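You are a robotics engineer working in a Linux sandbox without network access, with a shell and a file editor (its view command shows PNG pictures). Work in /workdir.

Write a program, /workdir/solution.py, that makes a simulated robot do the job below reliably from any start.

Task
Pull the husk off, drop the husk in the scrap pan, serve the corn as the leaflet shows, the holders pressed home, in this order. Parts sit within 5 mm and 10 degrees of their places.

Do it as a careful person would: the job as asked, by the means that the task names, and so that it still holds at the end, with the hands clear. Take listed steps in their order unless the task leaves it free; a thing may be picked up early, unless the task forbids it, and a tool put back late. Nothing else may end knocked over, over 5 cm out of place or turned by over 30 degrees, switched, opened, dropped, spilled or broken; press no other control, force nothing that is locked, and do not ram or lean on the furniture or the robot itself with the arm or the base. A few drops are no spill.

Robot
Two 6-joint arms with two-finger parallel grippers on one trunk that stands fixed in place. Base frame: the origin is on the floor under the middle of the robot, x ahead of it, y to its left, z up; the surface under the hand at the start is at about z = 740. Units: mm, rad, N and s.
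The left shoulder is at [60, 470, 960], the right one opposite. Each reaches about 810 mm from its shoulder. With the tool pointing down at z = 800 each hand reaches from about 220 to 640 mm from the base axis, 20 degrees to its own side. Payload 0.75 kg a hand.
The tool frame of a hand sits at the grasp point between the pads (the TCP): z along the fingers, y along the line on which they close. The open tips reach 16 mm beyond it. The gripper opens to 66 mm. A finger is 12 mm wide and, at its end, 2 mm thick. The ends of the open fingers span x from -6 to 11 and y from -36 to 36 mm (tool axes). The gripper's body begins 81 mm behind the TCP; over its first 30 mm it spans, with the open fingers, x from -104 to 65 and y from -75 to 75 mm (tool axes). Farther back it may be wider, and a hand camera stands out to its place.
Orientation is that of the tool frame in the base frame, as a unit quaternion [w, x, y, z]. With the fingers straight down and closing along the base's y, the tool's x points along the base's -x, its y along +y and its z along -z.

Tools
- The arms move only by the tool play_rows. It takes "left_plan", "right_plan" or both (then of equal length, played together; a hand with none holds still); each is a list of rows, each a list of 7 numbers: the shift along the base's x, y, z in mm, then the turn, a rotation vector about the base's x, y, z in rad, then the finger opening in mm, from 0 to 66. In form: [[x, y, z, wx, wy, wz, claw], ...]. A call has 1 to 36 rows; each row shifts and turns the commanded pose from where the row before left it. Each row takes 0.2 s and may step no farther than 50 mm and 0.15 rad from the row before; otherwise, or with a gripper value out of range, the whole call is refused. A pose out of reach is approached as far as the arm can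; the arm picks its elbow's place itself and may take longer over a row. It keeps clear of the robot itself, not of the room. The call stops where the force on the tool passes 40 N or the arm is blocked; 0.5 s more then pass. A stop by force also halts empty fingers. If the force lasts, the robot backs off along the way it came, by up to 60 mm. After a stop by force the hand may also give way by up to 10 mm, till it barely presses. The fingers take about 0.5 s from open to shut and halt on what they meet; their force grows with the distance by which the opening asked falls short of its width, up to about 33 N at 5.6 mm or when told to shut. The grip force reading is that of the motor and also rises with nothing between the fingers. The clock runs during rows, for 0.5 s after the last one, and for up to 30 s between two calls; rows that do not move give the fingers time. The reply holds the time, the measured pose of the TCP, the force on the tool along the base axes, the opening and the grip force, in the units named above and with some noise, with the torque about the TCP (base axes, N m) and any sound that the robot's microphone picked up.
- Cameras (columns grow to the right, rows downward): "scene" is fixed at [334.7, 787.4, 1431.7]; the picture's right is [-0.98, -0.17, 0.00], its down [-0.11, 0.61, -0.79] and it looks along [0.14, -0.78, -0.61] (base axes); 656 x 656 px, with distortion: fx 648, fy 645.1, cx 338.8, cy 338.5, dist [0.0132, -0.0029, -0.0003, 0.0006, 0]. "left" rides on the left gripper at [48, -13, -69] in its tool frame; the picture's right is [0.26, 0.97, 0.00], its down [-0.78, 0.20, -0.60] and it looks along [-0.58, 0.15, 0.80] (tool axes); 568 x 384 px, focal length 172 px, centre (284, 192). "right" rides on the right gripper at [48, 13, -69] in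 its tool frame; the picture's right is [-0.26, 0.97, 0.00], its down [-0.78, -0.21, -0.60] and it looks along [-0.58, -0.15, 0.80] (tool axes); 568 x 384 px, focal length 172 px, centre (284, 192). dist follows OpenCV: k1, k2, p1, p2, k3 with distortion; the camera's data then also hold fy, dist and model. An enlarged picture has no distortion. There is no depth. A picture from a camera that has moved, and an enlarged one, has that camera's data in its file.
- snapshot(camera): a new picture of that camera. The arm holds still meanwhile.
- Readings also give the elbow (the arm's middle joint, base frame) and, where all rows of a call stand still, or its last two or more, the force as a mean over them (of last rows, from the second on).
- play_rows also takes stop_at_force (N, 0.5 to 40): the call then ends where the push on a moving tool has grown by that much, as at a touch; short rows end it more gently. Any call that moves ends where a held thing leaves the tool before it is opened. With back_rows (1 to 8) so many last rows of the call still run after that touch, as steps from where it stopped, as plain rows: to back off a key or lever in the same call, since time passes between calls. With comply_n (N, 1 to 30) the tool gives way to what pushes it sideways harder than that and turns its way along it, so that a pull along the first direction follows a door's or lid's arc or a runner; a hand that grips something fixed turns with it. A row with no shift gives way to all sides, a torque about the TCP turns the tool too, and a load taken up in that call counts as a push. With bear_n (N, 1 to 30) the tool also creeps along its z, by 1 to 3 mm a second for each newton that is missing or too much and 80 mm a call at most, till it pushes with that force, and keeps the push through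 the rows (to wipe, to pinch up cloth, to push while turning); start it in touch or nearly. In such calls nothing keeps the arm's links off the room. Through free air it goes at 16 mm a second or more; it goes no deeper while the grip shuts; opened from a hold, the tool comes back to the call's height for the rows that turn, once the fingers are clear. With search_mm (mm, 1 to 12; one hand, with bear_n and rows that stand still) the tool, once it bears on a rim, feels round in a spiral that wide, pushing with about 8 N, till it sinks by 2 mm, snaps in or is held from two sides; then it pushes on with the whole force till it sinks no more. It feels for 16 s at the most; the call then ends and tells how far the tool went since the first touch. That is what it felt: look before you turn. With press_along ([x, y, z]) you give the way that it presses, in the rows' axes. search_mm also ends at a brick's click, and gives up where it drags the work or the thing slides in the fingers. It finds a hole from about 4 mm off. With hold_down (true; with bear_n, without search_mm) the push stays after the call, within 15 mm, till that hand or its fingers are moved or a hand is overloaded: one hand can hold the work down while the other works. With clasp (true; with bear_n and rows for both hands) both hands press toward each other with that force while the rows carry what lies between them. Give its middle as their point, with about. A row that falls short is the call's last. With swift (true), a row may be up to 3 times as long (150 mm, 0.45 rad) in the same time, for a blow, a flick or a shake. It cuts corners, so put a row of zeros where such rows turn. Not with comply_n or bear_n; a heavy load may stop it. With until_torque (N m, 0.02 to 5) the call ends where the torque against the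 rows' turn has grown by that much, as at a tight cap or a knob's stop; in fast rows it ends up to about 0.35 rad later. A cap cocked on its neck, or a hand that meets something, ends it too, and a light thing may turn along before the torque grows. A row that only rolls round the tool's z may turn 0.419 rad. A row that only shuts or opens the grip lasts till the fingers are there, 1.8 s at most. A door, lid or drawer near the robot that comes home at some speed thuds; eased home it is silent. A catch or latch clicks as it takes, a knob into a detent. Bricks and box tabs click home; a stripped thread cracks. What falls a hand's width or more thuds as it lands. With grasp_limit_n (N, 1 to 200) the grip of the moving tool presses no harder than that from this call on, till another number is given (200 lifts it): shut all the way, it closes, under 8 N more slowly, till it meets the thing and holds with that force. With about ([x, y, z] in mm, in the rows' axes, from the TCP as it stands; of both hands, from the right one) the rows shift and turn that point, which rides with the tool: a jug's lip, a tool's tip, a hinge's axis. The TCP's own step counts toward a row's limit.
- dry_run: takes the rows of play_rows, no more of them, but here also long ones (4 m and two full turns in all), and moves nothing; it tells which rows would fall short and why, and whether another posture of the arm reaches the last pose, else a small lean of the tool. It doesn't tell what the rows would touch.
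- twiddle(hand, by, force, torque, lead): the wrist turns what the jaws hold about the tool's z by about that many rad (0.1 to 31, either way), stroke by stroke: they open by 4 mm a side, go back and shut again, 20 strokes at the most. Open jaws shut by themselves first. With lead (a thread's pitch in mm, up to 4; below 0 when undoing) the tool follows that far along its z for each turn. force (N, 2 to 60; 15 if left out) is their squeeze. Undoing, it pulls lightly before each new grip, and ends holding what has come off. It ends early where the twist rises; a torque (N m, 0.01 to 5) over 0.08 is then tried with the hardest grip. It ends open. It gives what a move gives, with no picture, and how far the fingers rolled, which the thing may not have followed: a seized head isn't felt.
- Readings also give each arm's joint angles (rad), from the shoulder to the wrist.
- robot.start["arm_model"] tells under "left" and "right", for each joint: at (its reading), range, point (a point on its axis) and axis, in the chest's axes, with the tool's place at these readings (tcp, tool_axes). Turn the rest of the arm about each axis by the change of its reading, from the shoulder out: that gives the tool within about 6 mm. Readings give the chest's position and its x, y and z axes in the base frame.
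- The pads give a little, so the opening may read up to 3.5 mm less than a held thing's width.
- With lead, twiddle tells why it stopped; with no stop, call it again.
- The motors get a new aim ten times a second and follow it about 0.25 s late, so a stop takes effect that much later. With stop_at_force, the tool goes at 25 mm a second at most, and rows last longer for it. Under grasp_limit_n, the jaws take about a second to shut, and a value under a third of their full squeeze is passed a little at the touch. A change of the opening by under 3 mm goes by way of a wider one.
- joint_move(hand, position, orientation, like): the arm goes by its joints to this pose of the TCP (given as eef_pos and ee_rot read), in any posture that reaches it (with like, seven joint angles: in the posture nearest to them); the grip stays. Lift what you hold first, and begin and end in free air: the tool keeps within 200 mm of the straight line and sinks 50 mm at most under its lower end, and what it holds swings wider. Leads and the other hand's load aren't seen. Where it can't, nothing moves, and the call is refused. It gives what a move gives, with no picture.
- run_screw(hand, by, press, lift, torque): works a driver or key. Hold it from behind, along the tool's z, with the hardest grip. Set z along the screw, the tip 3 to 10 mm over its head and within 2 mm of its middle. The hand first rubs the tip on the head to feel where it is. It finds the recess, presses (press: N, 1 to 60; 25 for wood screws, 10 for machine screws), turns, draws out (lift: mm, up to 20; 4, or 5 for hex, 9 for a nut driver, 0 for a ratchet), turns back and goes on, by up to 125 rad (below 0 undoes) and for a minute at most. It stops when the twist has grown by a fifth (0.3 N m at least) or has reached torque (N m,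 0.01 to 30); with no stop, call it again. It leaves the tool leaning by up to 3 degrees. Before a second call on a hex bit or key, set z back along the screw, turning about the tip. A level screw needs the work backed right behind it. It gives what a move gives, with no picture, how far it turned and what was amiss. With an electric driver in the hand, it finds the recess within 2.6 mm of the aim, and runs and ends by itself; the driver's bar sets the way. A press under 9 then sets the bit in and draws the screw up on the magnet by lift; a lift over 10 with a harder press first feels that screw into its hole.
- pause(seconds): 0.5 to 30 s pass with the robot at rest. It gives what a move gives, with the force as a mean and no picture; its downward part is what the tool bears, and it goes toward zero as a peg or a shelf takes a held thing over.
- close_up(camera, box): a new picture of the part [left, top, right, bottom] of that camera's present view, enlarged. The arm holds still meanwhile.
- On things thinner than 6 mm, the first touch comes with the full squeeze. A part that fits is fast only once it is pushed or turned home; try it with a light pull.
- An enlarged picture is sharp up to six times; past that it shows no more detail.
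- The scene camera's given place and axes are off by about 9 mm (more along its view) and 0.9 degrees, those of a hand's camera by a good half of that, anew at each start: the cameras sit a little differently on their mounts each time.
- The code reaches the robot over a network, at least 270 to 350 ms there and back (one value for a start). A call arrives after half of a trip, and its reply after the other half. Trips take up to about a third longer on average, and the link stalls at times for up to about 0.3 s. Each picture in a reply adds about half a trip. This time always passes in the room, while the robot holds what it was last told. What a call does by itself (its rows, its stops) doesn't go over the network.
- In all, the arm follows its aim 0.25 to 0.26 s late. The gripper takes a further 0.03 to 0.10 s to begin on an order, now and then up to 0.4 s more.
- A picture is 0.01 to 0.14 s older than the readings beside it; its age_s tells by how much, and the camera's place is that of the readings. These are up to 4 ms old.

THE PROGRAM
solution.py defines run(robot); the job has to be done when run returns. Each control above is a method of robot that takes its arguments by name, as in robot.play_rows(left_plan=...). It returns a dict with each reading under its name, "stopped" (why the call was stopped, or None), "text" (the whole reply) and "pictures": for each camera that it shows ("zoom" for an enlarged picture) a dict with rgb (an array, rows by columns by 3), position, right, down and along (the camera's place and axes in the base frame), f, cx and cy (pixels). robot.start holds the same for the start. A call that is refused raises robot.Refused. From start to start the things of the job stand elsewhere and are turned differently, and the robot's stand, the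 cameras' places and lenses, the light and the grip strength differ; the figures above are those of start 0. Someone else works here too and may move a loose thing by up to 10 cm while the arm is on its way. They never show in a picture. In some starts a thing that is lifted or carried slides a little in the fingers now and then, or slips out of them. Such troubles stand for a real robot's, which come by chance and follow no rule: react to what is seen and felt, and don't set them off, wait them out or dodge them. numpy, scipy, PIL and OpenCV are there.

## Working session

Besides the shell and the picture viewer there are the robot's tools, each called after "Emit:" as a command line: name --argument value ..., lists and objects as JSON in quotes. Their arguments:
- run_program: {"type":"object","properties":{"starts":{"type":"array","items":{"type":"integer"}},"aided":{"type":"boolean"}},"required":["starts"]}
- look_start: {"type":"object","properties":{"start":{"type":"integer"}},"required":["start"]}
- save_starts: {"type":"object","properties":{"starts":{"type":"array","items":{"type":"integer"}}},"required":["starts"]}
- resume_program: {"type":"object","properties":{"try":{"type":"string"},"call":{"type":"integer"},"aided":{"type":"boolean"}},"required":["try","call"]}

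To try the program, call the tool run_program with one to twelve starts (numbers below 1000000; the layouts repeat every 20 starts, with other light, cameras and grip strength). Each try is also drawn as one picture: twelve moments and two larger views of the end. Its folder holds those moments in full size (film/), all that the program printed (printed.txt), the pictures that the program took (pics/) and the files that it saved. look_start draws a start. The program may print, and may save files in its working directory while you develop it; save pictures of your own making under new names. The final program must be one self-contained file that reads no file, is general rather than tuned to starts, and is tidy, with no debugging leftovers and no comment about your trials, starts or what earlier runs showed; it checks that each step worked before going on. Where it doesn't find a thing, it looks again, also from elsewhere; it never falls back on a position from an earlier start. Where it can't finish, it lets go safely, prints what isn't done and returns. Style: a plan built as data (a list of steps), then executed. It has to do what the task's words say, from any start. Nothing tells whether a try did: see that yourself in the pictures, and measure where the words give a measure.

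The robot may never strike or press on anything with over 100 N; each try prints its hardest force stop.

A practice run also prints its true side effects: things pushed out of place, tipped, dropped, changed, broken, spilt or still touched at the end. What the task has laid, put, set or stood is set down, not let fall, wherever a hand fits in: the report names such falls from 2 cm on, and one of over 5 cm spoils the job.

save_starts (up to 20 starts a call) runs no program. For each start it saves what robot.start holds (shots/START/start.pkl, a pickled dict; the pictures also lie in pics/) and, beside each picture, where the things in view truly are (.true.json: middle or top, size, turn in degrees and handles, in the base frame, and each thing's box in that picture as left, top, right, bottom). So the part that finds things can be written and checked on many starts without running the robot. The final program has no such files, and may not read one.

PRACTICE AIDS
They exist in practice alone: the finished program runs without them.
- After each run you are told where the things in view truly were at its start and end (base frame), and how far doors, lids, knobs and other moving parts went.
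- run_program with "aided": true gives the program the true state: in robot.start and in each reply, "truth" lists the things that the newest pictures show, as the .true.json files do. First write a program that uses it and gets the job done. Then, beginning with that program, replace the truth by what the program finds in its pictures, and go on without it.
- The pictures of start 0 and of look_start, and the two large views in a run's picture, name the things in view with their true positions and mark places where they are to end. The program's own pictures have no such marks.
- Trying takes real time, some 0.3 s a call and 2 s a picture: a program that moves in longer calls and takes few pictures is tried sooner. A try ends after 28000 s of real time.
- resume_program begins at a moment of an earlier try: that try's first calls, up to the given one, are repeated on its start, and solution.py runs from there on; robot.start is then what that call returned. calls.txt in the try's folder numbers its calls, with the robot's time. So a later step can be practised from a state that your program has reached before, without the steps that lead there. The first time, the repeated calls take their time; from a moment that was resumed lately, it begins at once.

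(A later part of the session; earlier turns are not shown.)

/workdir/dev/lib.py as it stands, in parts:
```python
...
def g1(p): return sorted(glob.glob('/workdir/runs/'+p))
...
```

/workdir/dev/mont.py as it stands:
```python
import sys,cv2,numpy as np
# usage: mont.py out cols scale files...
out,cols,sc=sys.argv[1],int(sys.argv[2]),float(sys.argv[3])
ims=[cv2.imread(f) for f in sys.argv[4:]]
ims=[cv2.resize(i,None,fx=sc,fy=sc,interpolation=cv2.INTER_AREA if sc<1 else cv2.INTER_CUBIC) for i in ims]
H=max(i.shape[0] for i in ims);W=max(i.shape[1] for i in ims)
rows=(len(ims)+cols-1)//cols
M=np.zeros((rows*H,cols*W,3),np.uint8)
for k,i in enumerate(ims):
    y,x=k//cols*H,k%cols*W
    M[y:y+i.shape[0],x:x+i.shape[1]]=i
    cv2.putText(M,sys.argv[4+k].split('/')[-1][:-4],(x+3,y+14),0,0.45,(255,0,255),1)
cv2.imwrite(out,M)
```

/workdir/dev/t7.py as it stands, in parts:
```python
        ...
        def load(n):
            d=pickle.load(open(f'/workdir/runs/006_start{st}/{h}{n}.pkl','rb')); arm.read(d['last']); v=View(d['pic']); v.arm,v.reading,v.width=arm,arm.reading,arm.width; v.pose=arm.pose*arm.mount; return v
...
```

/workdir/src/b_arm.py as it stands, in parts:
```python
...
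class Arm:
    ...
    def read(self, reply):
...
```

```bash
cd /workdir; cat src/q_serve.py src/r_holders.py src/y_plan.py
```

```text
# ---------------------------------------------------------------- the server and the cobs

MOST_SHIFT = 41.0       # the server is never slid farther than this from where it was found
LINE_UP = SPIKE + 5     # the gap between collar and cob at which a holder is lined up
PRESS_GRIP = in_hand(70, 17, 6)


def crock_grips(arm, point, spread=40):
    heading = heading_of(point - SHOULDER[arm.side])
    return [grip for angle in (-35, -29, -41)
            for grip in standing_grips(in_hand(angle, 12, 8), heading, spread, 0, 45)]


def tightness(rig, scene, server):
    """How tight the rest of the job would be with the server in this pose."""
    trial = copy.copy(scene)
    trial.server, trial.things, cost = server, [], 0.0
    grooves = [trial.groove(number) for number in range(4)]
    hand = np.vstack([hand_points(LET_GO[HOLDER]), PRESS_GRIP.outer(HOLDER.points)])
    for groove in grooves:
        out = -groove.R[:, 2]
        pose = aim(PRESS_GRIP, along(groove.p + (COB_END + LINE_UP) * out, out), UP)
        cost += 3 * (np.maximum(ROOM - trial.distances(pose.outer(hand))[2:], 0) ** 2).sum()
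    rim = server.outer([(x, y, 5) for x in np.linspace(-PLATE_X, PLATE_X - 15, 12) for y in (-PLATE_Y, PLATE_Y)])
    cost += 5 * (np.maximum(ROOM - trial.distances(rim)[2:], 0) ** 2).sum()
    trial.things, ring = [Thing(COB, groove) for groove in grooves[2:]], trial.ring()
    return cost + min(150, *(choose_setting(trial, arm, CROCK, crock_grips(arm, ring.p), ring)[1] for arm in rig.arms))


def find_server(rig, scene):
    """Looks for a server that is not where it stood."""
    for view, _ in lookouts(rig, scene.server.p):
        fit = seek_server(view, doubt=0.3)
        if fit:
            scene.move_server(fit.server)
            see_server(rig, scene, view)
            scene.server_found = scene.server
            return
    raise Trouble("the server was not found")


def check_server(rig, scene, view):
    if not see_server(rig, scene, view):
        find_server(rig, scene)
        raise Trouble("the server is not where it stood")


def make_room(rig, scene):
    """Slides the empty server a little, by its lip, if the hands would lack room beside it."""
    arm, home = rig.left, scene.server_found
    shifts = sorted((vec(x, y, 0) for x in (0, -12, -24) for y in range(0, 45, 5)), key=np.linalg.norm)
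    goal = min((home.shifted(home.R @ shift) for shift in shifts if np.linalg.norm(shift) < MOST_SHIFT),
               key=lambda pose: tightness(rig, scene, pose) + 0.5 * np.linalg.norm(pose.p - home.p))
    log("slide", home.inner(goal.p), round(tightness(rig, scene, home)), round(tightness(rig, scene, goal)))
    for _ in range(3):
        shift = scene.server.inner(goal.p)
        if np.linalg.norm(shift) < 4 or tightness(rig, scene, scene.server) < tightness(rig, scene, goal) + 20:
            return
        lips = np.array([(x, 88.4, 0) for x in GROOVES])
        lip = lips[np.abs(unit(lips) @ shift).argmax()] + (PLATE_Z + 0.5) * UP

        def on_lip():
            R = tool_axes(heading_of(scene.server.R[:, 0]) + np.pi, 0)
            return Pose(scene.server.outer(lip) - R @ vec(PAD_X, 0, TIP_Z), R)

        arm.claw = 26
        rig.go(arm, on_lip().shifted(60 * UP))
        check_server(rig, scene, rig.look(arm))
        rig.move(arm, on_lip().shifted(12 * UP), speed=60)
        rig.settle(arm, on_lip().shifted(12 * UP))
        rig.move(arm, on_lip().shifted(-2 * UP), speed=30, free=False)
        if 3 < rig.grip(arm, 0) < 11:
            drag(rig, scene, arm, goal.p - scene.server.p)
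        rig.grip(arm, 26)
        rig.move(arm, arm.pose.shifted(70 * UP), speed=90, free=False)
        check_server(rig, scene, rig.look(arm))
        log("slid", home.inner(scene.server.p), heading_of(home.R.T @ scene.server.R[:, 0]) / DEG)


def drag(rig, scene, arm, shift):
    """Drags the server by a shift, and eases the pull off."""
    start = aimed = arm.pose
    step = 0.7 * shift
    for _ in range(8):
        before, aimed = aimed, aimed.shifted(step)
        rig.ease({arm: arm.step(inverse(arm.side, aimed) - inverse(arm.side, before))})
        rest = shift - (arm.pose.p - start.p) * [1, 1, 0]
        log("drag", rest, arm.force)
        if np.linalg.norm(rest) < 3:
            break
        step = rest * min(1.1, 12 / np.linalg.norm(rest))
    scene.move_server(scene.server.shifted(shift - rest))
    rig.move(arm, arm.pose, free=False)


def cob_grips(place):
    return lying_grips(place, (62, 55, 48, 242, 235, 228), 0)


def lay_cob(rig, scene, number):
    arm = rig.left if not rig.right.thing else rig.right
    if not arm.thing:
        cob = find(rig, scene, COB, scene.groove(number).p + [-100, 0, 0])
        arm = rig.left if choose_grip(scene, rig.left, cob, cob_grips(cob.pose)) else rig.right
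        take(rig, scene, arm, cob, cob_grips)
    way = np.sign(arm.held.R[0, 2]) * INWARD[arm.side]

    def place():
        return along(scene.groove(number).p, way * scene.server.R[:, 1])

    grips = [Grip(arm.held, wrist) for wrist in banked(place(), (0, 8, -8, 16, -16))]
    grip, _ = choose_setting(scene, arm, COB, grips, place())
    if grip is None:
        raise Trouble(f"the {arm.side} hand cannot reach groove {number + 1}")
    carry(rig, scene, arm, grip.pose(place()).shifted(28 * UP))
    view = rig.look(arm)
    see_held(rig, arm, view)
    check_server(rig, scene, view)
    set_down(rig, scene, arm, grip, place())
    cob = let_go(rig, scene, arm, up=65)
    check_server(rig, scene, rig.look(arm))
    cob.pose = place()
    if not see(rig, scene, arm, cob):
        mislay(scene, cob)
        raise Trouble("the cob is not seen in its groove")
    off = scene.server.inner(cob.pose.outer([(0, 0, -COB_END), (0, 0, COB_END)])) - [GROOVES[number], 0, 0]
    log("cob off", off[:, 0], off[:, 1].mean())
    if np.abs(off[:, 0]).max() > 6 or abs(off[:, 1].mean()) > 5:
        raise Trouble("the cob does not lie in the middle of its groove")
    cob.placed = True
    scene.served.append(cob)


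# ---------------------------------------------------------------- the crock

def relay_spot(rig, scene, kind, giver, grips):
    """A free, flat place where one hand can set a thing down for the other. grips(arm, place) lists their ways."""
    options = []
    for x in range(290, 450, 16):
        for y in range(-210, 250, 16):
            foot = circle(vec(x, y, 0), kind.radius + 5, 10)[:, :3]
            heights = {scene.support(point) for point in foot}
            if len(heights) == 1 and heights < {TABLE, BOARD_TOP, BLOCK_TOP}:
                place = along(vec(x, y, heights.pop() + CROCK_HALF), UP)
                if scene.distances(foot + (place.p[2] - 8) * UP).min() > 4:
                    options.append(place)
    options.sort(key=lambda place: max(np.linalg.norm(place.p - SHOULDER[arm.side]) for arm in rig.arms))
    return roomiest(options[:25], lambda place: sum(choose_setting(scene, arm, kind, grips(arm, place), place)[1]
                                                    for arm in rig.arms))


def set_crock(rig, scene):
    ring = scene.ring()
    settings = {arm: choose_setting(scene, arm, CROCK, crock_grips(arm, ring.p), ring) for arm in rig.arms}
    arm = min(rig.arms, key=lambda arm: settings[arm][1] + 25 * (arm is rig.left))
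    grip, other = settings[arm][0], rig.other(arm)
    log("crock by", arm.side, [round(s[1]) if s[0] else None for s in settings.values()])
    if grip is None:
        raise Trouble("neither hand reaches the ring")

    def grips(hand, place):
        if hand is not arm:
            return crock_grips(hand, place.p, 30)
        return standing_grips(grip.held, heading_of(place.p - SHOULDER[arm.side]), 40, 0, 45)

    if not arm.thing and not other.thing:
        crock = find(rig, scene, CROCK)
        hand = arm if choose_grip(scene, arm, crock, grips(arm, crock.pose)) else other
        take(rig, scene, hand, crock, lambda place: grips(hand, place))
    if other.thing:
        spot = relay_spot(rig, scene, CROCK, other, grips)
        log("relay", spot and spot.p)
        ways = standing_grips(other.held, heading_of(spot.p - SHOULDER[other.side]), 30, 0, 0) if spot else []
        way, _ = choose_setting(scene, other, CROCK, ways, spot)
        if way is None:
            raise Trouble("there is no place to pass the crock on")
        carry(rig, scene, other, way.pose(spot).shifted(20 * UP))
        set_down(rig, scene, other, way, spot)
        crock = let_go(rig, scene, other, up=50)
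        crock.pose = along(vec(*crock.pose.p[:2], spot.p[2]), UP)
        take(rig, scene, arm, crock, lambda place: grips(arm, place))
    carry(rig, scene, arm, aim(arm.held, scene.ring(), grip.wrist).shifted(24 * UP))
    for shift in ((0, 0), (0, 0), (2, 0), (-2, 0), (0, 2), (0, -2)):
        see_held(rig, arm)
        check_server(rig, scene, rig.look(arm))
        high = set_down(rig, scene, arm, grip, scene.ring().shifted(vec(*shift, 0)))
        log("crock high", high, arm.force)
        if high < 3:
            break
        rig.move(arm, aim(arm.held, scene.ring(), grip.wrist).shifted(24 * UP), speed=40)
    crock = let_go(rig, scene, arm, up=50)
    crock.pose = scene.ring()
    check_server(rig, scene, rig.look(arm))
    if not see(rig, scene, arm, crock):
        mislay(scene, crock)
        raise Trouble("the crock is not seen in the ring")
    log("crock off", crock.pose.p - scene.ring().p)
    if np.linalg.norm(crock.pose.p - scene.ring().p) > 3.5:
        raise Trouble("the crock does not sit in the ring")
    crock.placed = True


# ---------------------------------------------------------------- the holders

GIVE = vec(10, 4.8, 4.3, 20, 10.5, 25) / 1000      # rad by which the joints yield to 1 N m
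RISES = (0, 2, -2, 3.8, -3.8, 1, -1, 5.5, -5.5)    # heights at which a spike is tried, from the likeliest one


def next_holder(scene, far):
    """The standing holder that is next in turn: in the leftmost row, the far or the near one."""
    def turn_of(holder):
        x, y, _ = scene.block.inner(holder.pose.p)
        return y + (0.2 if far else -0.2) * x

    return max((holder for holder in scene.loose(HOLDER) if holder.upright), key=turn_of, default=None)


def top_grips(scene):
    return lambda place: standing_grips(in_hand(-37, 37, 8), heading_of(scene.block.R[:, 1]), 20, 0, 35)


def side_grips(place):
    return [grip for angle in (68, 65) for grip in standing_grips(in_hand(angle, 21, 7), -35 * DEG, 30, 10, 30, 5)]


def arm_left(rig, scene):
    """The right hand draws a holder from above and passes it to the left one."""
    right = rig.right
    if not right.thing:
        take(rig, scene, right, next_holder(scene, True), top_grips(scene))
        rig.move(right, right.pose.shifted(35 * UP), speed=50, free=False)
    hand_over(rig, scene, right, along(vec(370, 120, 860), vec(0, -np.sin(16 * DEG), np.cos(16 * DEG))), vec(0, -1, 0),
              lambda place: [Grip(in_hand(70, 13, 8), unit(np.cross(place.R[:, 2], [1, 0, 0])), back=35)])


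def arm_right(rig, scene):
    """The right hand takes a holder from the side."""
    right, holder = rig.right, next_holder(scene, False)
    take(rig, scene, right, holder, side_grips, top_grips(scene))
    rig.move(right, right.pose.shifted(35 * UP), speed=50, free=False)
    check_hold(right)


class End:
    """One end of a cob, and the hand that presses a holder into it.

    Gaps are those between the collar and the end face as it was first seen."""

    def __init__(self, arm, cob):
        self.arm, self.entered, self.wrist = arm, False, UP
        self.out = -INWARD[arm.side] * np.sign(cob.axis[1]) * unit(cob.axis * [1, 1, 0])
        self.hole = vec(*cob.pose.p[:2], TABLE + COB_AXIS_Z) + COB_END * self.out
        self.moved = None      # how far the face has gone outward since it was first seen

    def pose(self, gap, shift=0):
        return aim(self.arm.held, along(self.hole + gap * self.out + shift, self.out), self.wrist)

    @property
    def gap(self):
        return ((self.arm.pose * self.arm.held).p - self.hole) @ self.out

    def come_near(self, rig, scene):
        arm = self.arm

        def squeeze(wrist):
            self.wrist = wrist
            return scene.squeeze(arm, [self.pose(LINE_UP), self.pose(4)], arm.width, scene.served)

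        def choose_wrist():
            self.wrist = roomiest(banked(along(self.hole, self.out), (0, 6, -6, 12, -12, 18, -18)), squeeze)
            if self.wrist is None:
                raise Trouble(f"the {arm.side} hand has no room beside the cob")

        choose_wrist()
        rig.go(arm, self.pose(LINE_UP, 32 * UP), alone=False)
        check_hold(arm)
        see_held(rig, arm)
        choose_wrist()
        log("wrist", self.wrist * 57, round(squeeze(self.wrist)), arm.held.p)
        rig.move(arm, self.pose(LINE_UP + 2, 32 * UP), self.pose(LINE_UP + 2), speed=50)

    def see_hole(self, rig):
        """Looks at the holder and the hole in one picture."""
        arm, guess = self.arm, self.hole + (self.moved or 0) * self.out
        arm.thing.pose = arm.pose * arm.held
        face = along(guess, self.out).outer(turned_part((0, 24)))
        view = rig.look_closely(arm, np.vstack([arm.thing.surroundings(), face]))
        see_held(rig, arm, view)
        ray = find_hole(view, guess, self.out)
        if ray is None:
            return False
        hole = view.pose.p + ray * (guess[2] - view.pose.p[2]) / ray[2]
        log("hole", arm.side, hole - guess)
        self.moved = 0.0 if self.moved is None else (hole - self.hole) @ self.out
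        self.hole = hole - self.moved * self.out
        return True

    def line_up(self, rig, rise):
        """Sets the spike just before the hole, and this much above it."""
        arm = self.arm
        if not self.see_hole(rig):
            rig.move(arm, arm.pose.shifted(4 * self.out + 3 * UP), speed=25)
            if not self.see_hole(rig):
                raise Trouble(f"the {arm.side} hand does not see the hole in the cob")
        self.lift = (arm.rise + rise) * UP
        ready = self.pose(self.moved + SPIKE + 2.5, self.lift)
        rig.move(arm, ready, speed=25)
        rig.settle(arm, ready, within=0.5)
        self.picture, self.pictured = rig.look(arm), self.moved
        self.aim, self.force, self.trim = inverse(arm.side, ready), 0.0, np.zeros(3)

    def push(self, gap, force):
        """The command that takes the collar to this gap against a force, steering back onto the hole's axis."""
        arm = self.arm
        off = (arm.pose * arm.held).p - self.hole - self.lift - self.gap * self.out
        self.trim = np.clip(self.trim - 0.5 * off, -3.5, 3.5)
        aimed, self.aim = self.aim, inverse(arm.side, self.pose(gap, self.lift + self.trim))
        harder, self.force = force - self.force, force
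        return arm.step(self.aim - aimed) + GIVE * joint_torques(arm.side, self.aim, -harder * self.out, self.hole)

    def depth(self, rig):
        """How deep the spike is in the cob."""
        shift = cob_shift(self.picture, rig.look(self.arm), self.hole + self.pictured * self.out, self.out)
        self.moved = self.moved if shift is None else self.pictured + shift
        return SPIKE - self.gap + self.moved


def push(rig, orders):
    rig.ease({end.arm: end.push(gap, force) for end, (gap, force) in orders.items()})
    log("push", *[f"{o[0]:.1f}/{o[1]:.0f}:{e.gap:.1f}{((e.arm.pose * e.arm.held).p - e.hole - e.gap * e.out)[[0, 2]].round(1)}F{e.arm.force[1]}" for e, o in orders.items()])
    for end in orders:
        check_hold(end.arm)


def enter(rig, ends):
    """Gets both spikes into their holes; a spike that misses is tried at another height."""
    for rise in RISES:
        outside = [end for end in ends if not end.entered]
        for end in outside:
            end.line_up(rig, rise)
        for depth, force in ((-0.5, 0), (2, 1), (5.5, 2)):
            push(rig, {end: (end.moved + SPIKE - depth, force) for end in outside})
        for end in outside:
            depth = end.depth(rig)
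            log("depth", end.arm.side, rise, round(depth, 1))
            if depth > 2.8:
                end.entered = end.arm.bound = True
                end.arm.rise += 0.3 * rise
        if all(end.entered for end in ends):
            return
        if any(end.entered for end in ends) and len(outside) == 2:
            for shift, force in ((3, 4), (5.5, 4), (5.5, 0)):
                push(rig, {end: (SPIKE - 5.5 + (-shift if end.entered else shift), force) for end in ends})
        for end in ends:
            if not end.entered:
                end.moved = end.gap - SPIKE
                rig.move(end.arm, end.pose(end.moved + LINE_UP + 2), speed=25, free=False)
    raise Trouble("a spike does not go into its hole")


def press_home(rig, ends, centring):
    """Presses both holders in against each other, and brings the cob to the middle of its groove meanwhile."""
    left, right = ends
    snaps, force, lead = rig.snaps, 2.0, 0.0

    def press(gap):
        nonlocal lead
        push(rig, {left: (gap + lead, force), right: (gap - lead, force)})
        lead = np.clip(lead + 0.4 * (centring - (left.gap - right.gap) / 2), -6, 6)

    for gap in (11, 8, 5, 2, *[0] * 10):
        press(gap)
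        if force >= 30 or rig.snaps >= snaps + 2:
            break
        force = min(force + np.clip(1.2 * ((left.gap + right.gap) / 2 - gap), 3 * (gap == 0), 5), 30)
    for force in (0.5 * force, 0, 0):
        press(0)


def check_cob(rig, scene, number):
    """Looks from above how the cob and its holders lie. Returns how far out each holder stands."""
    arm, cob = rig.left, scene.served[number]
    rig.go(arm, viewpoint(arm, cob.pose.p, 90, 20, 0, 215))
    view = rig.look(arm)
    check_server(rig, scene, view)
    collars = []
    for holder in cob.holders:
        view = rig.look_closely(arm, holder.surroundings())
        fit = fit_held(view, HOLDER, holder.pose) if 0 else fit_round(view, HOLDER, holder.pose, LYING)
        collars.append(scene.groove(number).inner(fit.pose.p))
        log("collar", round(fit.quality, 2), collars[-1])


def fit_holders(rig, scene, number):
    cob = scene.served[number]
    if not rig.left.thing:
        arm_left(rig, scene)
    if not rig.right.thing:
        arm_right(rig, scene)
    ends = [End(arm, cob) for arm in rig.arms]
    for end in ends:
        end.come_near(rig, scene)
    enter(rig, ends)
    press_home(rig, ends, -scene.server.inner(cob.pose.p)[1])
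    cob.holders = []
    for end in ends:
        holder = let_go(rig, scene, end.arm, up=55)
        holder.placed, holder.pose = True, along(scene.groove(number).p + COB_END * end.out, end.out)
        cob.holders.append(holder)
    check_cob(rig, scene, number)


# ---------------------------------------------------------------- the plan

def find(rig, scene, kind, near=None):
    """A loose thing of this kind: a known one, or else one that is looked for."""
    if not scene.loose(kind):
        last = [thing.pose.p for thing in scene.lost if thing.kind is kind]
        for view, spot in lookouts(rig, last[-1] if last else scene.block.outer([0, -135, 0])):
            if kind is CROCK:
                fits = find_standing(view, kind, spot + (BOARD_TOP + CROCK_HALF) * UP, 220, 5)
            else:
                fits = find_lying(view, kind, spot + (BOARD_TOP + kind.rest) * UP, 220, 5)
            log("find", kind.name, [round(f.quality, 2) for f in fits])
            scene.things += new_things(scene, kind, fits, 0.3)[:1]
            if scene.loose(kind):
                break
        else:
            raise Trouble(f"no {kind.name} was found")
    return min(scene.loose(kind), key=lambda thing: 0 if near is None else np.linalg.norm(thing.pose.p - near))


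def get_ready(rig, scene):
    for arm in rig.arms:
        rig.sync(arm, inverse(arm.side, PARKED[arm.side]))
    scene.server = scene.server_found = calibrate(rig)


def clear_hands(rig, scene):
    for arm in rig.arms:
        rig.park(arm)


PLAN = [("measure the arms against the server", get_ready),
        ("find the pan and the holders", survey_right),
        ("find the cobs", survey_left),
        ("pull the husk off", pull_husk),
        ("drop the husk in the scrap pan", drop_husk),
        ("make room round the server", make_room),
        *[step for number in range(4) for step in
          ((f"lay cob {number + 1} in its groove", lay_cob, number),
           (f"press the holders of cob {number + 1} home", fit_holders, number))],
        ("set the butter crock in the ring", set_crock),
        ("take the hands clear", clear_hands)]
```

```bash
cd /workdir; cat dev/dbg.py dev/r1.py dev/mk.sh dev/lg.sh dev/ed.py dev/lib.py
```

```text
# ---- development harness
import pickle, time, traceback, inspect
np.set_printoptions(precision=1, suppress=True, linewidth=250)
G = {}
def stamp(): return f"[{G['rig'].reply['clock'] if 'rig' in G and hasattr(G['rig'],'reply') else 0:.0f}s #{G.get('calls',0)}]"
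def log(*a): open('log.txt', 'a').write(' '.join(map(str, (stamp(),) + a)).replace('np.float64', '').replace('np.float32', '') + '\n')
def say(*a): log(*a); print(stamp(), *a)
class Tap:
    def __init__(s, r): s.r = r; s.start = r.start; s.Refused = r.Refused; G['truth'] = r.start.get('truth')
    def __getattr__(s, n):
        def f(**k):
            out = getattr(s.r, n)(**k); G['calls'] = G.get('calls', 0) + 1
            if out.get('truth'): G['truth'] = out['truth']
            if out.get('stopped'): log('STOPPED', n, out['stopped'])
            t = out.get('text', '')
            for line in t.splitlines():
                if any(w in line.lower() for w in ('heard', 'short')): log('TEXT', line[:200])
            return out
        return f
_look = Rig.look
def look(rig, arm=None, box=None, tag=None):
    v = _look(rig, arm, box); n = G['pic'] = G.get('pic', 0) + 1
    tag = tag or [f.function for f in inspect.stack()[1:5] if f.function not in ('look_closely', 'lookouts')][0]
    name = f"v{n:03d}_{arm.side if arm else 'scene'}_{tag}"
    cv2.imwrite(name + '.png', v.rgb[:, :, ::-1]); sc = G['scene']
    d = dict(f=v.f, centre=v.centre, p=v.pose.p, R=v.pose.R, truth=G.get('truth'), side=arm and arm.side, call=G.get('calls'),
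             arms={a.side: dict(reading=a.reading, offset=a.offset, mp=a.mount.p, mR=a.mount.R, width=a.width, gains=a.gains, kind=a.thing and a.thing.kind.name, held=a.thing and (a.held.p, a.held.R)) for a in rig.arms},
             server=sc.server and (sc.server.p, sc.server.R), things=[(t.kind.name, t.pose.p, t.pose.R, t.placed) for t in sc.things])
    pickle.dump(d, open(name + '.pkl', 'wb')); v.name = name
    return v
Rig.look = look
_play = Rig.play
def play(rig, commands, hold=0):
    pre = {a: (a.command.copy(), a.reading.copy()) for a in commands}
    try: _play(rig, commands, hold)
    finally:
        with open('moves.pkl', 'ab') as f:
            for a, qs in commands.items(): pickle.dump(dict(side=a.side, c0=pre[a][0], r0=pre[a][1], cs=qs, r1=a.reading.copy(), way=a.way.copy(), offset=a.offset, bound=a.bound, thing=a.thing and a.thing.kind.name, by=[x.function for x in inspect.stack()[1:4]], call=G.get('calls'), force=a.force), f)
Rig.play = play
KINDS = {k.name: k for k in (HOLDER, COB, HUSK, CROCK)}
def freeze(o, memo):
    if isinstance(o, Kind): return ('K', o.name)
    if isinstance(o, (Pose, Thing, Scene, Arm)):
        if id(o) not in memo: memo[id(o)] = None; memo[id(o)] = (type(o).__name__, {k: freeze(v, memo) for k, v in vars(o).items() if k != 'lens'})
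        return ('O', id(o))
    if isinstance(o, list): return ('L', [freeze(x, memo) for x in o])
    return ('V', o)
def thaw(f, memo, made):
    if f[0] == 'K': return KINDS[f[1]]
    if f[0] == 'L': return [thaw(x, memo, made) for x in f[1]]
    if f[0] == 'V': return f[1]
    if f[1] not in made:
        c, d = memo[f[1]]; c = globals()[c]; made[f[1]] = o = c.__new__(c); vars(o).update({k: thaw(v, memo, made) for k, v in d.items()})
    return made[f[1]]
def mark(rig, scene, i):
    memo = {}; top = freeze([scene, rig.left, rig.right], memo); pickle.dump((top, memo, i, G.get('pic', 0)), open(f"state{G.get('calls', 0)}.pkl", 'wb'))
def find_state(robot):
    import glob
    for f in sorted(glob.glob('/workdir/runs/*/state*.pkl'), reverse=True):
        memo = pickle.load(open(f, 'rb'))[1]; at = [d['read_pose'] for c, d in memo.values() if c == 'Arm']
        ps = [memo[a[1]][1]['p'][1] for a in at]
        if all(np.abs(p - robot.start[s + '_eef_pos']).max() < 0.35 for p, s in zip(ps, ('left', 'right'))):
            print('from', f); return f.split('/')[-2], int(f.split('state')[-1][:-4])
def open_job(robot):
    tap = Tap(robot); first = 0
    if robot.start['clock'] > 0:
        RESUME = find_state(robot); top, memo, first, G['pic'] = pickle.load(open(f'/workdir/runs/{RESUME[0]}/state{RESUME[1]}.pkl', 'rb')); scene, L, R = thaw(top, memo, {}); G['calls'] = RESUME[1]
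        rig = Rig.__new__(Rig); rig.robot, rig.left, rig.right, rig.arms, rig.snaps, rig.reply = tap, L, R, (L, R), 0, robot.start
        old = pickle.load(open('/workdir/shots/0/start.pkl', 'rb'))
        for a in rig.arms: a.lens = View(old['pictures'][a.side]); vars(a).setdefault("gains", np.ones(3))
        for k, v in vars(Scene()).items(): vars(scene).setdefault(k, v)
    else:
        rig, scene = Rig(tap), Scene()
    G['rig'], G['scene'] = rig, scene
    return rig, scene, first
def run(robot):
    rig, scene, first = open_job(robot)
    for i, (name, step, *args) in list(enumerate(PLAN))[first:]:
        mark(rig, scene, i); log('=====', name)
        try: step(rig, scene, *args)
        except Exception as e:
            log(traceback.format_exc()); say('FAILED', name, repr(e)[:150]); rig.look(None, tag='fail'); return
    say('done')
#!/bin/bash
cd /workdir; cat src/[a-y]_*.py dev/dbg.py "$@" > solution.py; python3 -m py_compile solution.py && wc -l solution.py
#!/bin/bash
# lg.sh run pattern starts...
r=$1; p=$2; shift; shift
for s in "$@"; do echo "--- $s"; sed -n "/$p/,\$p" /workdir/runs/${r}_start$s/log.txt | grep -v "File\|\^\^\|~~\|^    \|^$\|Traceback\|^<run" | cut -c1-170; done
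def sub(f,a,b):
    s=open('/workdir/src/'+f).read(); assert s.count(a)==1,(f,a,s.count(a)); open('/workdir/src/'+f,'w').write(s.replace(a,b))
def fn(f,name,new):
    """replace a top-level def/class"""
    import re
    s=open('/workdir/src/'+f).read(); m=re.search(r'^(def|class) '+name+r'\b.*?(?=^\S|\Z)',s.replace('\n\n\n','\n\n\n'),re.S|re.M)
    a=m.start(); e=re.search(r'\n\n\n(?=\S)|\n*\Z',s[a:]); b=a+e.start()
    open('/workdir/src/'+f,'w').write((s[:a]+new.strip('\n')+s[b:]) if new.strip() else s[:a]+s[b:].lstrip('\n'))
import pickle,glob,time,json,sys
exec(''.join(open(f).read() for f in sorted(glob.glob('/workdir/src/[a-y]_*.py'))))
def log(*a):
    if VERB: print(*a)
VERB=True
np.set_printoptions(precision=2,suppress=True,linewidth=200)
def start(st): return pickle.load(open(f'/workdir/shots/{st}/start.pkl','rb'))
def things(st): return json.load(open(f'/workdir/shots/{st}/pics/000_scene.true.json'))['things']
class FakeArm: pass
def loadv(f):
    """view saved by the harness"""
    f=f.replace('.png','').replace('.pkl',''); d=pickle.load(open(f+'.pkl','rb')); R=d['R']
    v=View(dict(rgb=cv2.imread(f+'.png')[:,:,::-1],f=d['f'],cx=d['centre'][0],cy=d['centre'][1],position=d['p'],right=R[:,0],down=R[:,1],along=R[:,2]))
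    v.arms={}
    for side,a in d['arms'].items():
        arm=Arm.__new__(Arm); arm.side=side; arm.reading=a['reading']; arm.offset=a['offset']; arm.mount=Pose(a['mp'],a['mR']); arm.width=a['width']; arm.thing=None; arm.held=a.get('held') and Pose(*a['held']); v.arms[side]=arm
    if d['side']: v.arm=v.arms[d['side']]; v.reading=v.arm.reading; v.width=v.arm.width
    v.truth=d['truth']; v.server=d['server'] and Pose(*d['server']); v.name=f; v.d=d
    return v
def rectify(v,P,ur,vr,s):
    u=np.arange(ur[0],ur[1],1/s); w=np.arange(vr[1],vr[0],-1/s); U,V=np.meshgrid(u,w)
    im=v.sample(v.rgb,v.project(P.outer(np.stack([U,V,0*U],-1)))).copy()
    for a in range(int(np.ceil(ur[0]/10)*10),int(ur[1]),10):
        x=int((a-ur[0])*s); cv2.line(im,(x,0),(x,8),(255,0,0),1)
        if a%20==0: cv2.putText(im,str(a),(x-10,20),0,.35,(255,0,0),1)
    for a in range(int(np.ceil(vr[0]/10)*10),int(vr[1]),10):
        y=int((vr[1]-a)*s); cv2.line(im,(0,y),(8,y),(255,0,0),1); cv2.putText(im,str(a),(10,y+4),0,.35,(255,0,0),1)
    return im
def save(im,f='/workdir/dev/m1.png'): cv2.imwrite(f,im[:,:,::-1])
def g1(p): return sorted(glob.glob('/workdir/runs/'+p))
def draw(v,fit,im=None,s=1):
    im=cv2.resize(v.rgb,None,fx=s,fy=s,interpolation=cv2.INTER_CUBIC) if im is None else im
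    if fit is not None and fit.score>0:
        for p,g in zip(fit.at,fit.good): cv2.circle(im,(int(p[0]*s),int(p[1]*s)),1,(255,0,255) if g else (255,0,0),-1)
    return im
def label(im,t): cv2.putText(im,str(t),(3,12),0,.42,(255,0,255),1); return im
def grid(ims,c):
    ims=list(ims); ims+=[0*ims[0]]*(-len(ims)%c); return np.vstack([np.hstack(ims[i:i+c]) for i in range(0,len(ims),c)])
import os
def gains_of(run,side):
    f=f'{run}/gains_{side}.npy'
    if not os.path.exists(f):
        vs=[loadv(g) for g in sorted(glob.glob(run+f'/v*_{side}_calibrate.png'))]
        if not vs: return np.ones(3)
        gs=[]
        for v in vs:
            fit=seek_server(v)
            if fit: gs.append(white_balance([v],fit.server))
        np.save(f,np.median(gs,0))
    return np.load(f)
def loadb(f):
    v=loadv(f)
    if v.arm:
        g=v.d['arms'][v.arm.side].get('gains')
        v.balance(gains_of(os.path.dirname(f),v.arm.side) if g is None else g)
        k=v.d['arms'][v.arm.side].get('kind')
        if k: v.cargo=(v.arm.pose*v.arm.held).outer({k.name:k for k in (HOLDER,COB,HUSK,CROCK)}[k].points)
    return v
_src=open('/workdir/dev/dbg.py').read(); KINDS={k.name:k for k in (HOLDER,COB,HUSK,CROCK)}
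exec(_src[_src.index('def thaw'):_src.index('def mark')])
def state(run,call=None):
    fs=sorted(glob.glob(f'/workdir/runs/{run}/state*.pkl'),key=lambda f:int(f.split('state')[-1][:-4]))
    top,memo,i,_=pickle.load(open(fs[-1] if call is None else f'/workdir/runs/{run}/state{call}.pkl','rb')); scene,L,R=thaw(top,memo,{})
    rig=Rig.__new__(Rig); rig.left,rig.right,rig.arms=L,R,(L,R); return rig,scene
```

```bash
cd /workdir; for s in 40 41 42 47 51 58; do echo "--- $s"; grep -v "File\|\^\^\|~~\|^    \|^$\|Traceback\|^<run" runs/021_start$s/log.txt | tail -n 14 | cut -c1-200; ls runs/021_start$s/v*.png | tail -n 3; done
```

```text
--- 40
[832s #439] push 3.6/6:2.2[0.  4.4]F0.2 -3.6/6:-1.2[-0.9  0.8]F-0.4
[833s #440] push 3.8/0:2.8[-0.8  3.4]F-4.2 -3.8/0:-2.0[-1.9  0. ]F-3.0
[835s #441] push 3.7/0:3.0[-0.9  3. ]F3.5 -3.7/0:-2.4[-1.4 -0.2]F-0.9
[846s #448] server v101 0.61 78 0.74 [ 0.3  0.1 -0.4 -0.  -0.  -0. ]
[846s #449] collar 0.53 [ 3.1  0.  76.2]
[846s #450] collar 0.53 [  2.1   0.1 -73.9]
[846s #450] ===== set the butter crock in the ring
[846s #450] crock by right [0, 6]
[850s #452] find crock [(0.22), (0.72), (0.13), (0.02), (0.07)]
[862s #455] see crock v105 [(0.53), (0.07), (0.52)] [0.4 1.3 0.1]
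[873s #461] shut right crock 42.1
[882s #464] held crock v106 0.88 [ 1.   2.7 -3.3]
[882s #465] server v107 0.72 23 0.89 [-0.5  0.2  0.5  1.   0.  -0. ]
[924s #484] FAILED set the butter crock in the ring Trouble('the server was not found')
runs/021_start40/v114_right_find_server.png
runs/021_start40/v115_left_find_server.png
runs/021_start40/v116_scene_fail.png
--- 41
[83s #34] ===== find the cobs
[86s #36] husk [(0.6), (0.44), (0.29), (0.25)]
[86s #36] cob [(0.79), (0.34), (0.86), (0.73), (0.25), (0.14)]
[86s #36] ===== pull the husk off
[90s #38] see husk v016 [(0.7)] [ 2.4 12.4 -0. ]
[101s #44] shut left husk 52.4
[106s #46] see husk v017 [(0.45)] [2.5 1.8 2.5]
[115s #51] shut right cob 43.6
[115s #52] TEXT heard: pop
[119s #52] drawn 132.84703686541715
[124s #55] ===== drop the husk in the scrap pan
[135s #59] see husk v018 [(0.82)] [ 0.2  3.5 -1.4]
[140s #61] shut right husk 52.4
[180s #83] FAILED drop the husk in the scrap pan Trouble('the pan was not found')
runs/021_start41/v026_left_<genexpr>.png
runs/021_start41/v027_left_<genexpr>.png
runs/021_start41/v028_scene_fail.png
--- 42
[0s #0] ===== measure the arms against the server
[78s #30] calibration 0.43 0.64 8
[78s #30] ===== find the pan and the holders
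[80s #32] holders [(0.64), (0.63), (0.56), (0.52), (0.53), (0.39), (0.12), (0.21)] [ 528.2 -277.3  740. ]
[84s #34] holders [(0.63), (0.67), (0.57), (0.58), (0.53), (0.57), (0.44), (0.43)] [ 528.2 -277.3  740. ]
[84s #34] ===== find the cobs
[86s #36] husk [(0.49), (0.49), (0.29), (0.25)]
[86s #36] cob [(0.68), (0.37), (0.87), (0.77), (0.29), (0.11)]
[86s #36] ===== pull the husk off
[95s #38] see husk v016 [(0.42), (0.63), (0.44)] [ 0.5 49.5  0.2]
[98s #40] see husk v017 [(0.62)] [-1.2  1.8  0.1]
[103s #42] shut left husk 51.7
[103s #42] FAILED pull the husk off Trouble('the right hand cannot reach the bare end of the cob')
runs/021_start42/v016_left_see.png
runs/021_start42/v017_left_see.png
runs/021_start42/v018_scene_fail.png
--- 47
[420s #235] server v057 0.72 65 0.54 [-0.8  0.5 -0.   1.1 -0.  -0. ]
[429s #241] set down [ 1.1 -0.3  0.4] [-4.1  4.7  2.3]
[433s #244] server v058 0.62 136 0.61 [-1.1  0.4 -0.1  1.  -0.   0.2]
[433s #245] see cob v059 [(0.94)] [ 1.1 -3.8  0.2]
[433s #245] cob off [ 0.2 -0.1] -3.9938876920501656
[433s #245] ===== press the holders of cob 2 home
[439s #248] see holder v060 [(0.6), (0.29), (0.6)] [-0.  -0.4 -0. ]
[443s #250] shut right holder 15.0
[455s #254] see holder v061 [(0.61)] [ 2.  -5.8 -2.9]
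[467s #258] shut left holder 14.8
[477s #262] see holder v062 [(0.59), (0.28), (0.59)] [ 0.6 -0.7 -0. ]
[490s #267] shut right holder 14.8
[500s #270] held holder v063 0.96 [  3.6  -1.4 -13.9]
[500s #270] FAILED press the holders of cob 2 home Trouble('the left hand has no room beside the cob')
runs/021_start47/v062_right_see.png
runs/021_start47/v063_left_see_held.png
runs/021_start47/v064_scene_fail.png
--- 51
[426s #222] held holder v052 0.84 [-0.2  0.   0.2]
[426s #222] hole left [-0.6 -1.3  0. ]
[434s #229] held holder v054 0.93 [-0.4  0.   0.6]
[434s #229] hole right [ 0.  -1.2  0. ]
[444s #236] push 20.5/0:20.3[3.5 1. ]F2.4 20.5/0:20.5[2.2 0.5]F-2.6
[445s #237] push 18.0/1:20.2[3.3 0.6]F4.6 18.0/1:20.3[ 2.5 -0.3]F-5.8
[447s #238] push 14.5/2:20.4[2.7 0.2]F8.6 14.5/2:20.3[ 2.4 -0.7]F-8.6
[447s #239] likeness 0.93 0.6
[447s #239] depth left 0 -0.1
[447s #240] likeness 0.96 0.0
[447s #240] depth right 0 -0.2
[451s #243] held holder v058 0.83 [-0.   0.1  0. ]
[453s #245] held holder v059 0.85 [-0.   0.1  0. ]
[453s #245] FAILED press the holders of cob 2 home Trouble('the left hand does not see the hole in the cob')
runs/021_start51/v058_left_see_hole.png
runs/021_start51/v059_left_see_hole.png
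runs/021_start51/v060_scene_fail.png
--- 58
[225s #113] drag [2. 3. 0.] [  8.1 -10.9  -2.4]
[226s #114] drag [2.4 2.3 0. ] [-2.4 -2.8 -6.4]
[228s #115] drag [2.4 2.1 0. ] [-11.7   3.4   1. ]
[229s #116] drag [2.2 2.1 0. ] [-9.5  1.2  1.8]
[231s #117] drag [2.1 2.  0. ] [-15.4   4.8   3.2]
[235s #121] server v026 0.83 195 0.79 [-0.2 -1.8 -0.  -0.2 -0.1 -0.1]
[235s #121] slid [-2.2 36.1  0. ] -2.800790599737262
[235s #121] ===== lay cob 1 in its groove
[241s #123] see cob v027 [(0.9)] [-0.5 -1.9  0.1]
[246s #125] shut left cob 44.1
[249s #127] held cob v028 0.88 [-0.4 -1.8 -0.3]
[249s #127] server v028 0.19 24 0.55 [-0.2  0.3 -0.1  2.4 -0.  -0. ]
[260s #132] server v030 0.82 477 0.79 [ 4.3  0.8  0.1 -0.8  0.  -0.1]
[260s #132] FAILED lay cob 1 in its groove Trouble('the server is not where it stood')
runs/021_start58/v029_left_find_server.png
runs/021_start58/v030_right_find_server.png
runs/021_start58/v031_scene_fail.png
```

```bash
cd /workdir; python3 dev/mont.py dev/m1.png 3 0.85 runs/021_start40/v107*.png runs/021_start41/v019*.png runs/021_start41/v020*.png runs/021_start47/v063*.png runs/021_start47/v061*.png runs/021_start51/v058*.png runs/021_start51/v052*.png runs/021_start51/v054*.png runs/021_start58/v028*.png
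```

```text
(no output)
```

View /workdir/dev/m1.png

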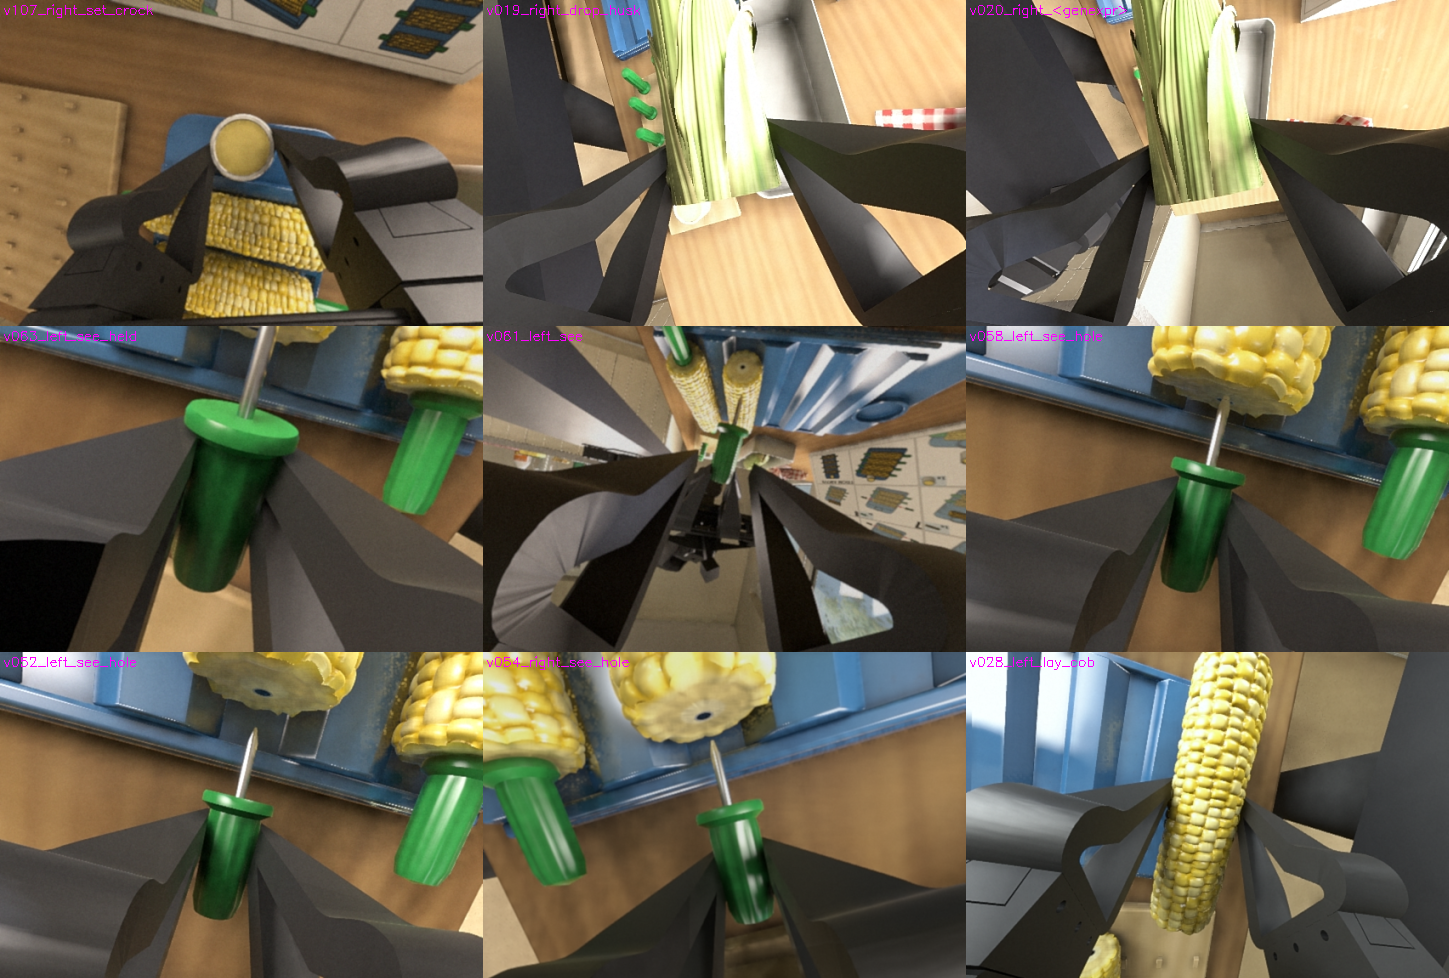

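```bash
cd /workdir; cat > dev/t40.py <<'E'
exec(open('/workdir/dev/lib.py').read())
for f in g1('021_start42/v01[4-7]*.pkl'):
    d=pickle.load(open(f,'rb')); print(f.split('/')[-1], d['call'])
    for t in d['truth'] if isinstance(d['truth'],list) else d['truth']['things']:
        if 'husk' in t['name'] or 'cob' in t['name']: print('   ',t['name'],t.get('middle'),t.get('turn'))
    print('   known',[(k,p) for k,p,R,_ in d['things'] if k!='holder'])
E
python3 dev/t40.py; dev/lg.sh 021 "press the holders of cob 2" 51; python3 dev/mont.py dev/m1.png 3 0.85 runs/021_start42/v01[5-8]*.png
```

```text
v014_right_survey_right.pkl 34
    husk None None
    trimmed cob None None
    trimmed cob None None
    trimmed cob None None
    trimmed cob None None
   known []
v015_left_survey_left.pkl 36
    husk None None
    trimmed cob None None
    trimmed cob None None
    trimmed cob None None
    trimmed cob None None
   known []
v016_left_see.pkl 38
    husk None None
    trimmed cob None None
    trimmed cob None None
    trimmed cob None None
    trimmed cob None None
   known [('husk', array([326.16, 250.45, 778.  ])), ('cob', array([558.35, 264.33, 774.09])), ('cob', array([481.46, 263.1 , 774.1 ])), ('cob', array([404.56, 261.65, 774.01]))]
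v017_left_see.pkl 40
    husk None None
    trimmed cob None None
    trimmed cob None None
    trimmed cob None None
    trimmed cob None None
   known [('husk', array([326.62, 299.9 , 778.  ])), ('cob', array([558.35, 264.33, 774.09])), ('cob', array([481.46, 263.1 , 774.1 ])), ('cob', array([404.56, 261.65, 774.01]))]
--- 51
[366s #196] ===== press the holders of cob 2 home
[372s #199] see holder v047 [(0.53), (0.53), (0.55)] [-1.3 -1.4 -0. ]
[376s #201] shut right holder 15.0
[388s #205] see holder v048 [(0.64)] [ 1.8  0.3 -0.2]
[392s #207] shut left holder 15.0
[398s #211] see holder v049 [(0.58), (0.57), (0.58)] [ 1.1 -0.3 -0. ]
[407s #214] shut right holder 14.7
[417s #217] held holder v050 0.87 [ 2.6 -0.5 -3.6]
[417s #217] wrist [ 0.  0. 57.] 6 [18.1 -0.5  8.9]
[424s #220] held holder v051 0.86 [-0.1 -0.4 -2.2]
[424s #220] wrist [ 0.  0. 57.] 0 [21.9 -0.4 13.7]
[426s #222] held holder v052 0.84 [-0.2  0.   0.2]
[426s #222] hole left [-0.6 -1.3  0. ]
[434s #229] held holder v054 0.93 [-0.4  0.   0.6]
[434s #229] hole right [ 0.  -1.2  0. ]
[444s #236] push 20.5/0:20.3[3.5 1. ]F2.4 20.5/0:20.5[2.2 0.5]F-2.6
[445s #237] push 18.0/1:20.2[3.3 0.6]F4.6 18.0/1:20.3[ 2.5 -0.3]F-5.8
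[447s #238] push 14.5/2:20.4[2.7 0.2]F8.6 14.5/2:20.3[ 2.4 -0.7]F-8.6
[447s #239] likeness 0.93 0.6
[447s #239] depth left 0 -0.1
[447s #240] likeness 0.96 0.0
[447s #240] depth right 0 -0.2
[451s #243] held holder v058 0.83 [-0.   0.1  0. ]
[453s #245] held holder v059 0.85 [-0.   0.1  0. ]
[453s #245] FAILED press the holders of cob 2 home Trouble('the left hand does not see the hole in the cob')
```

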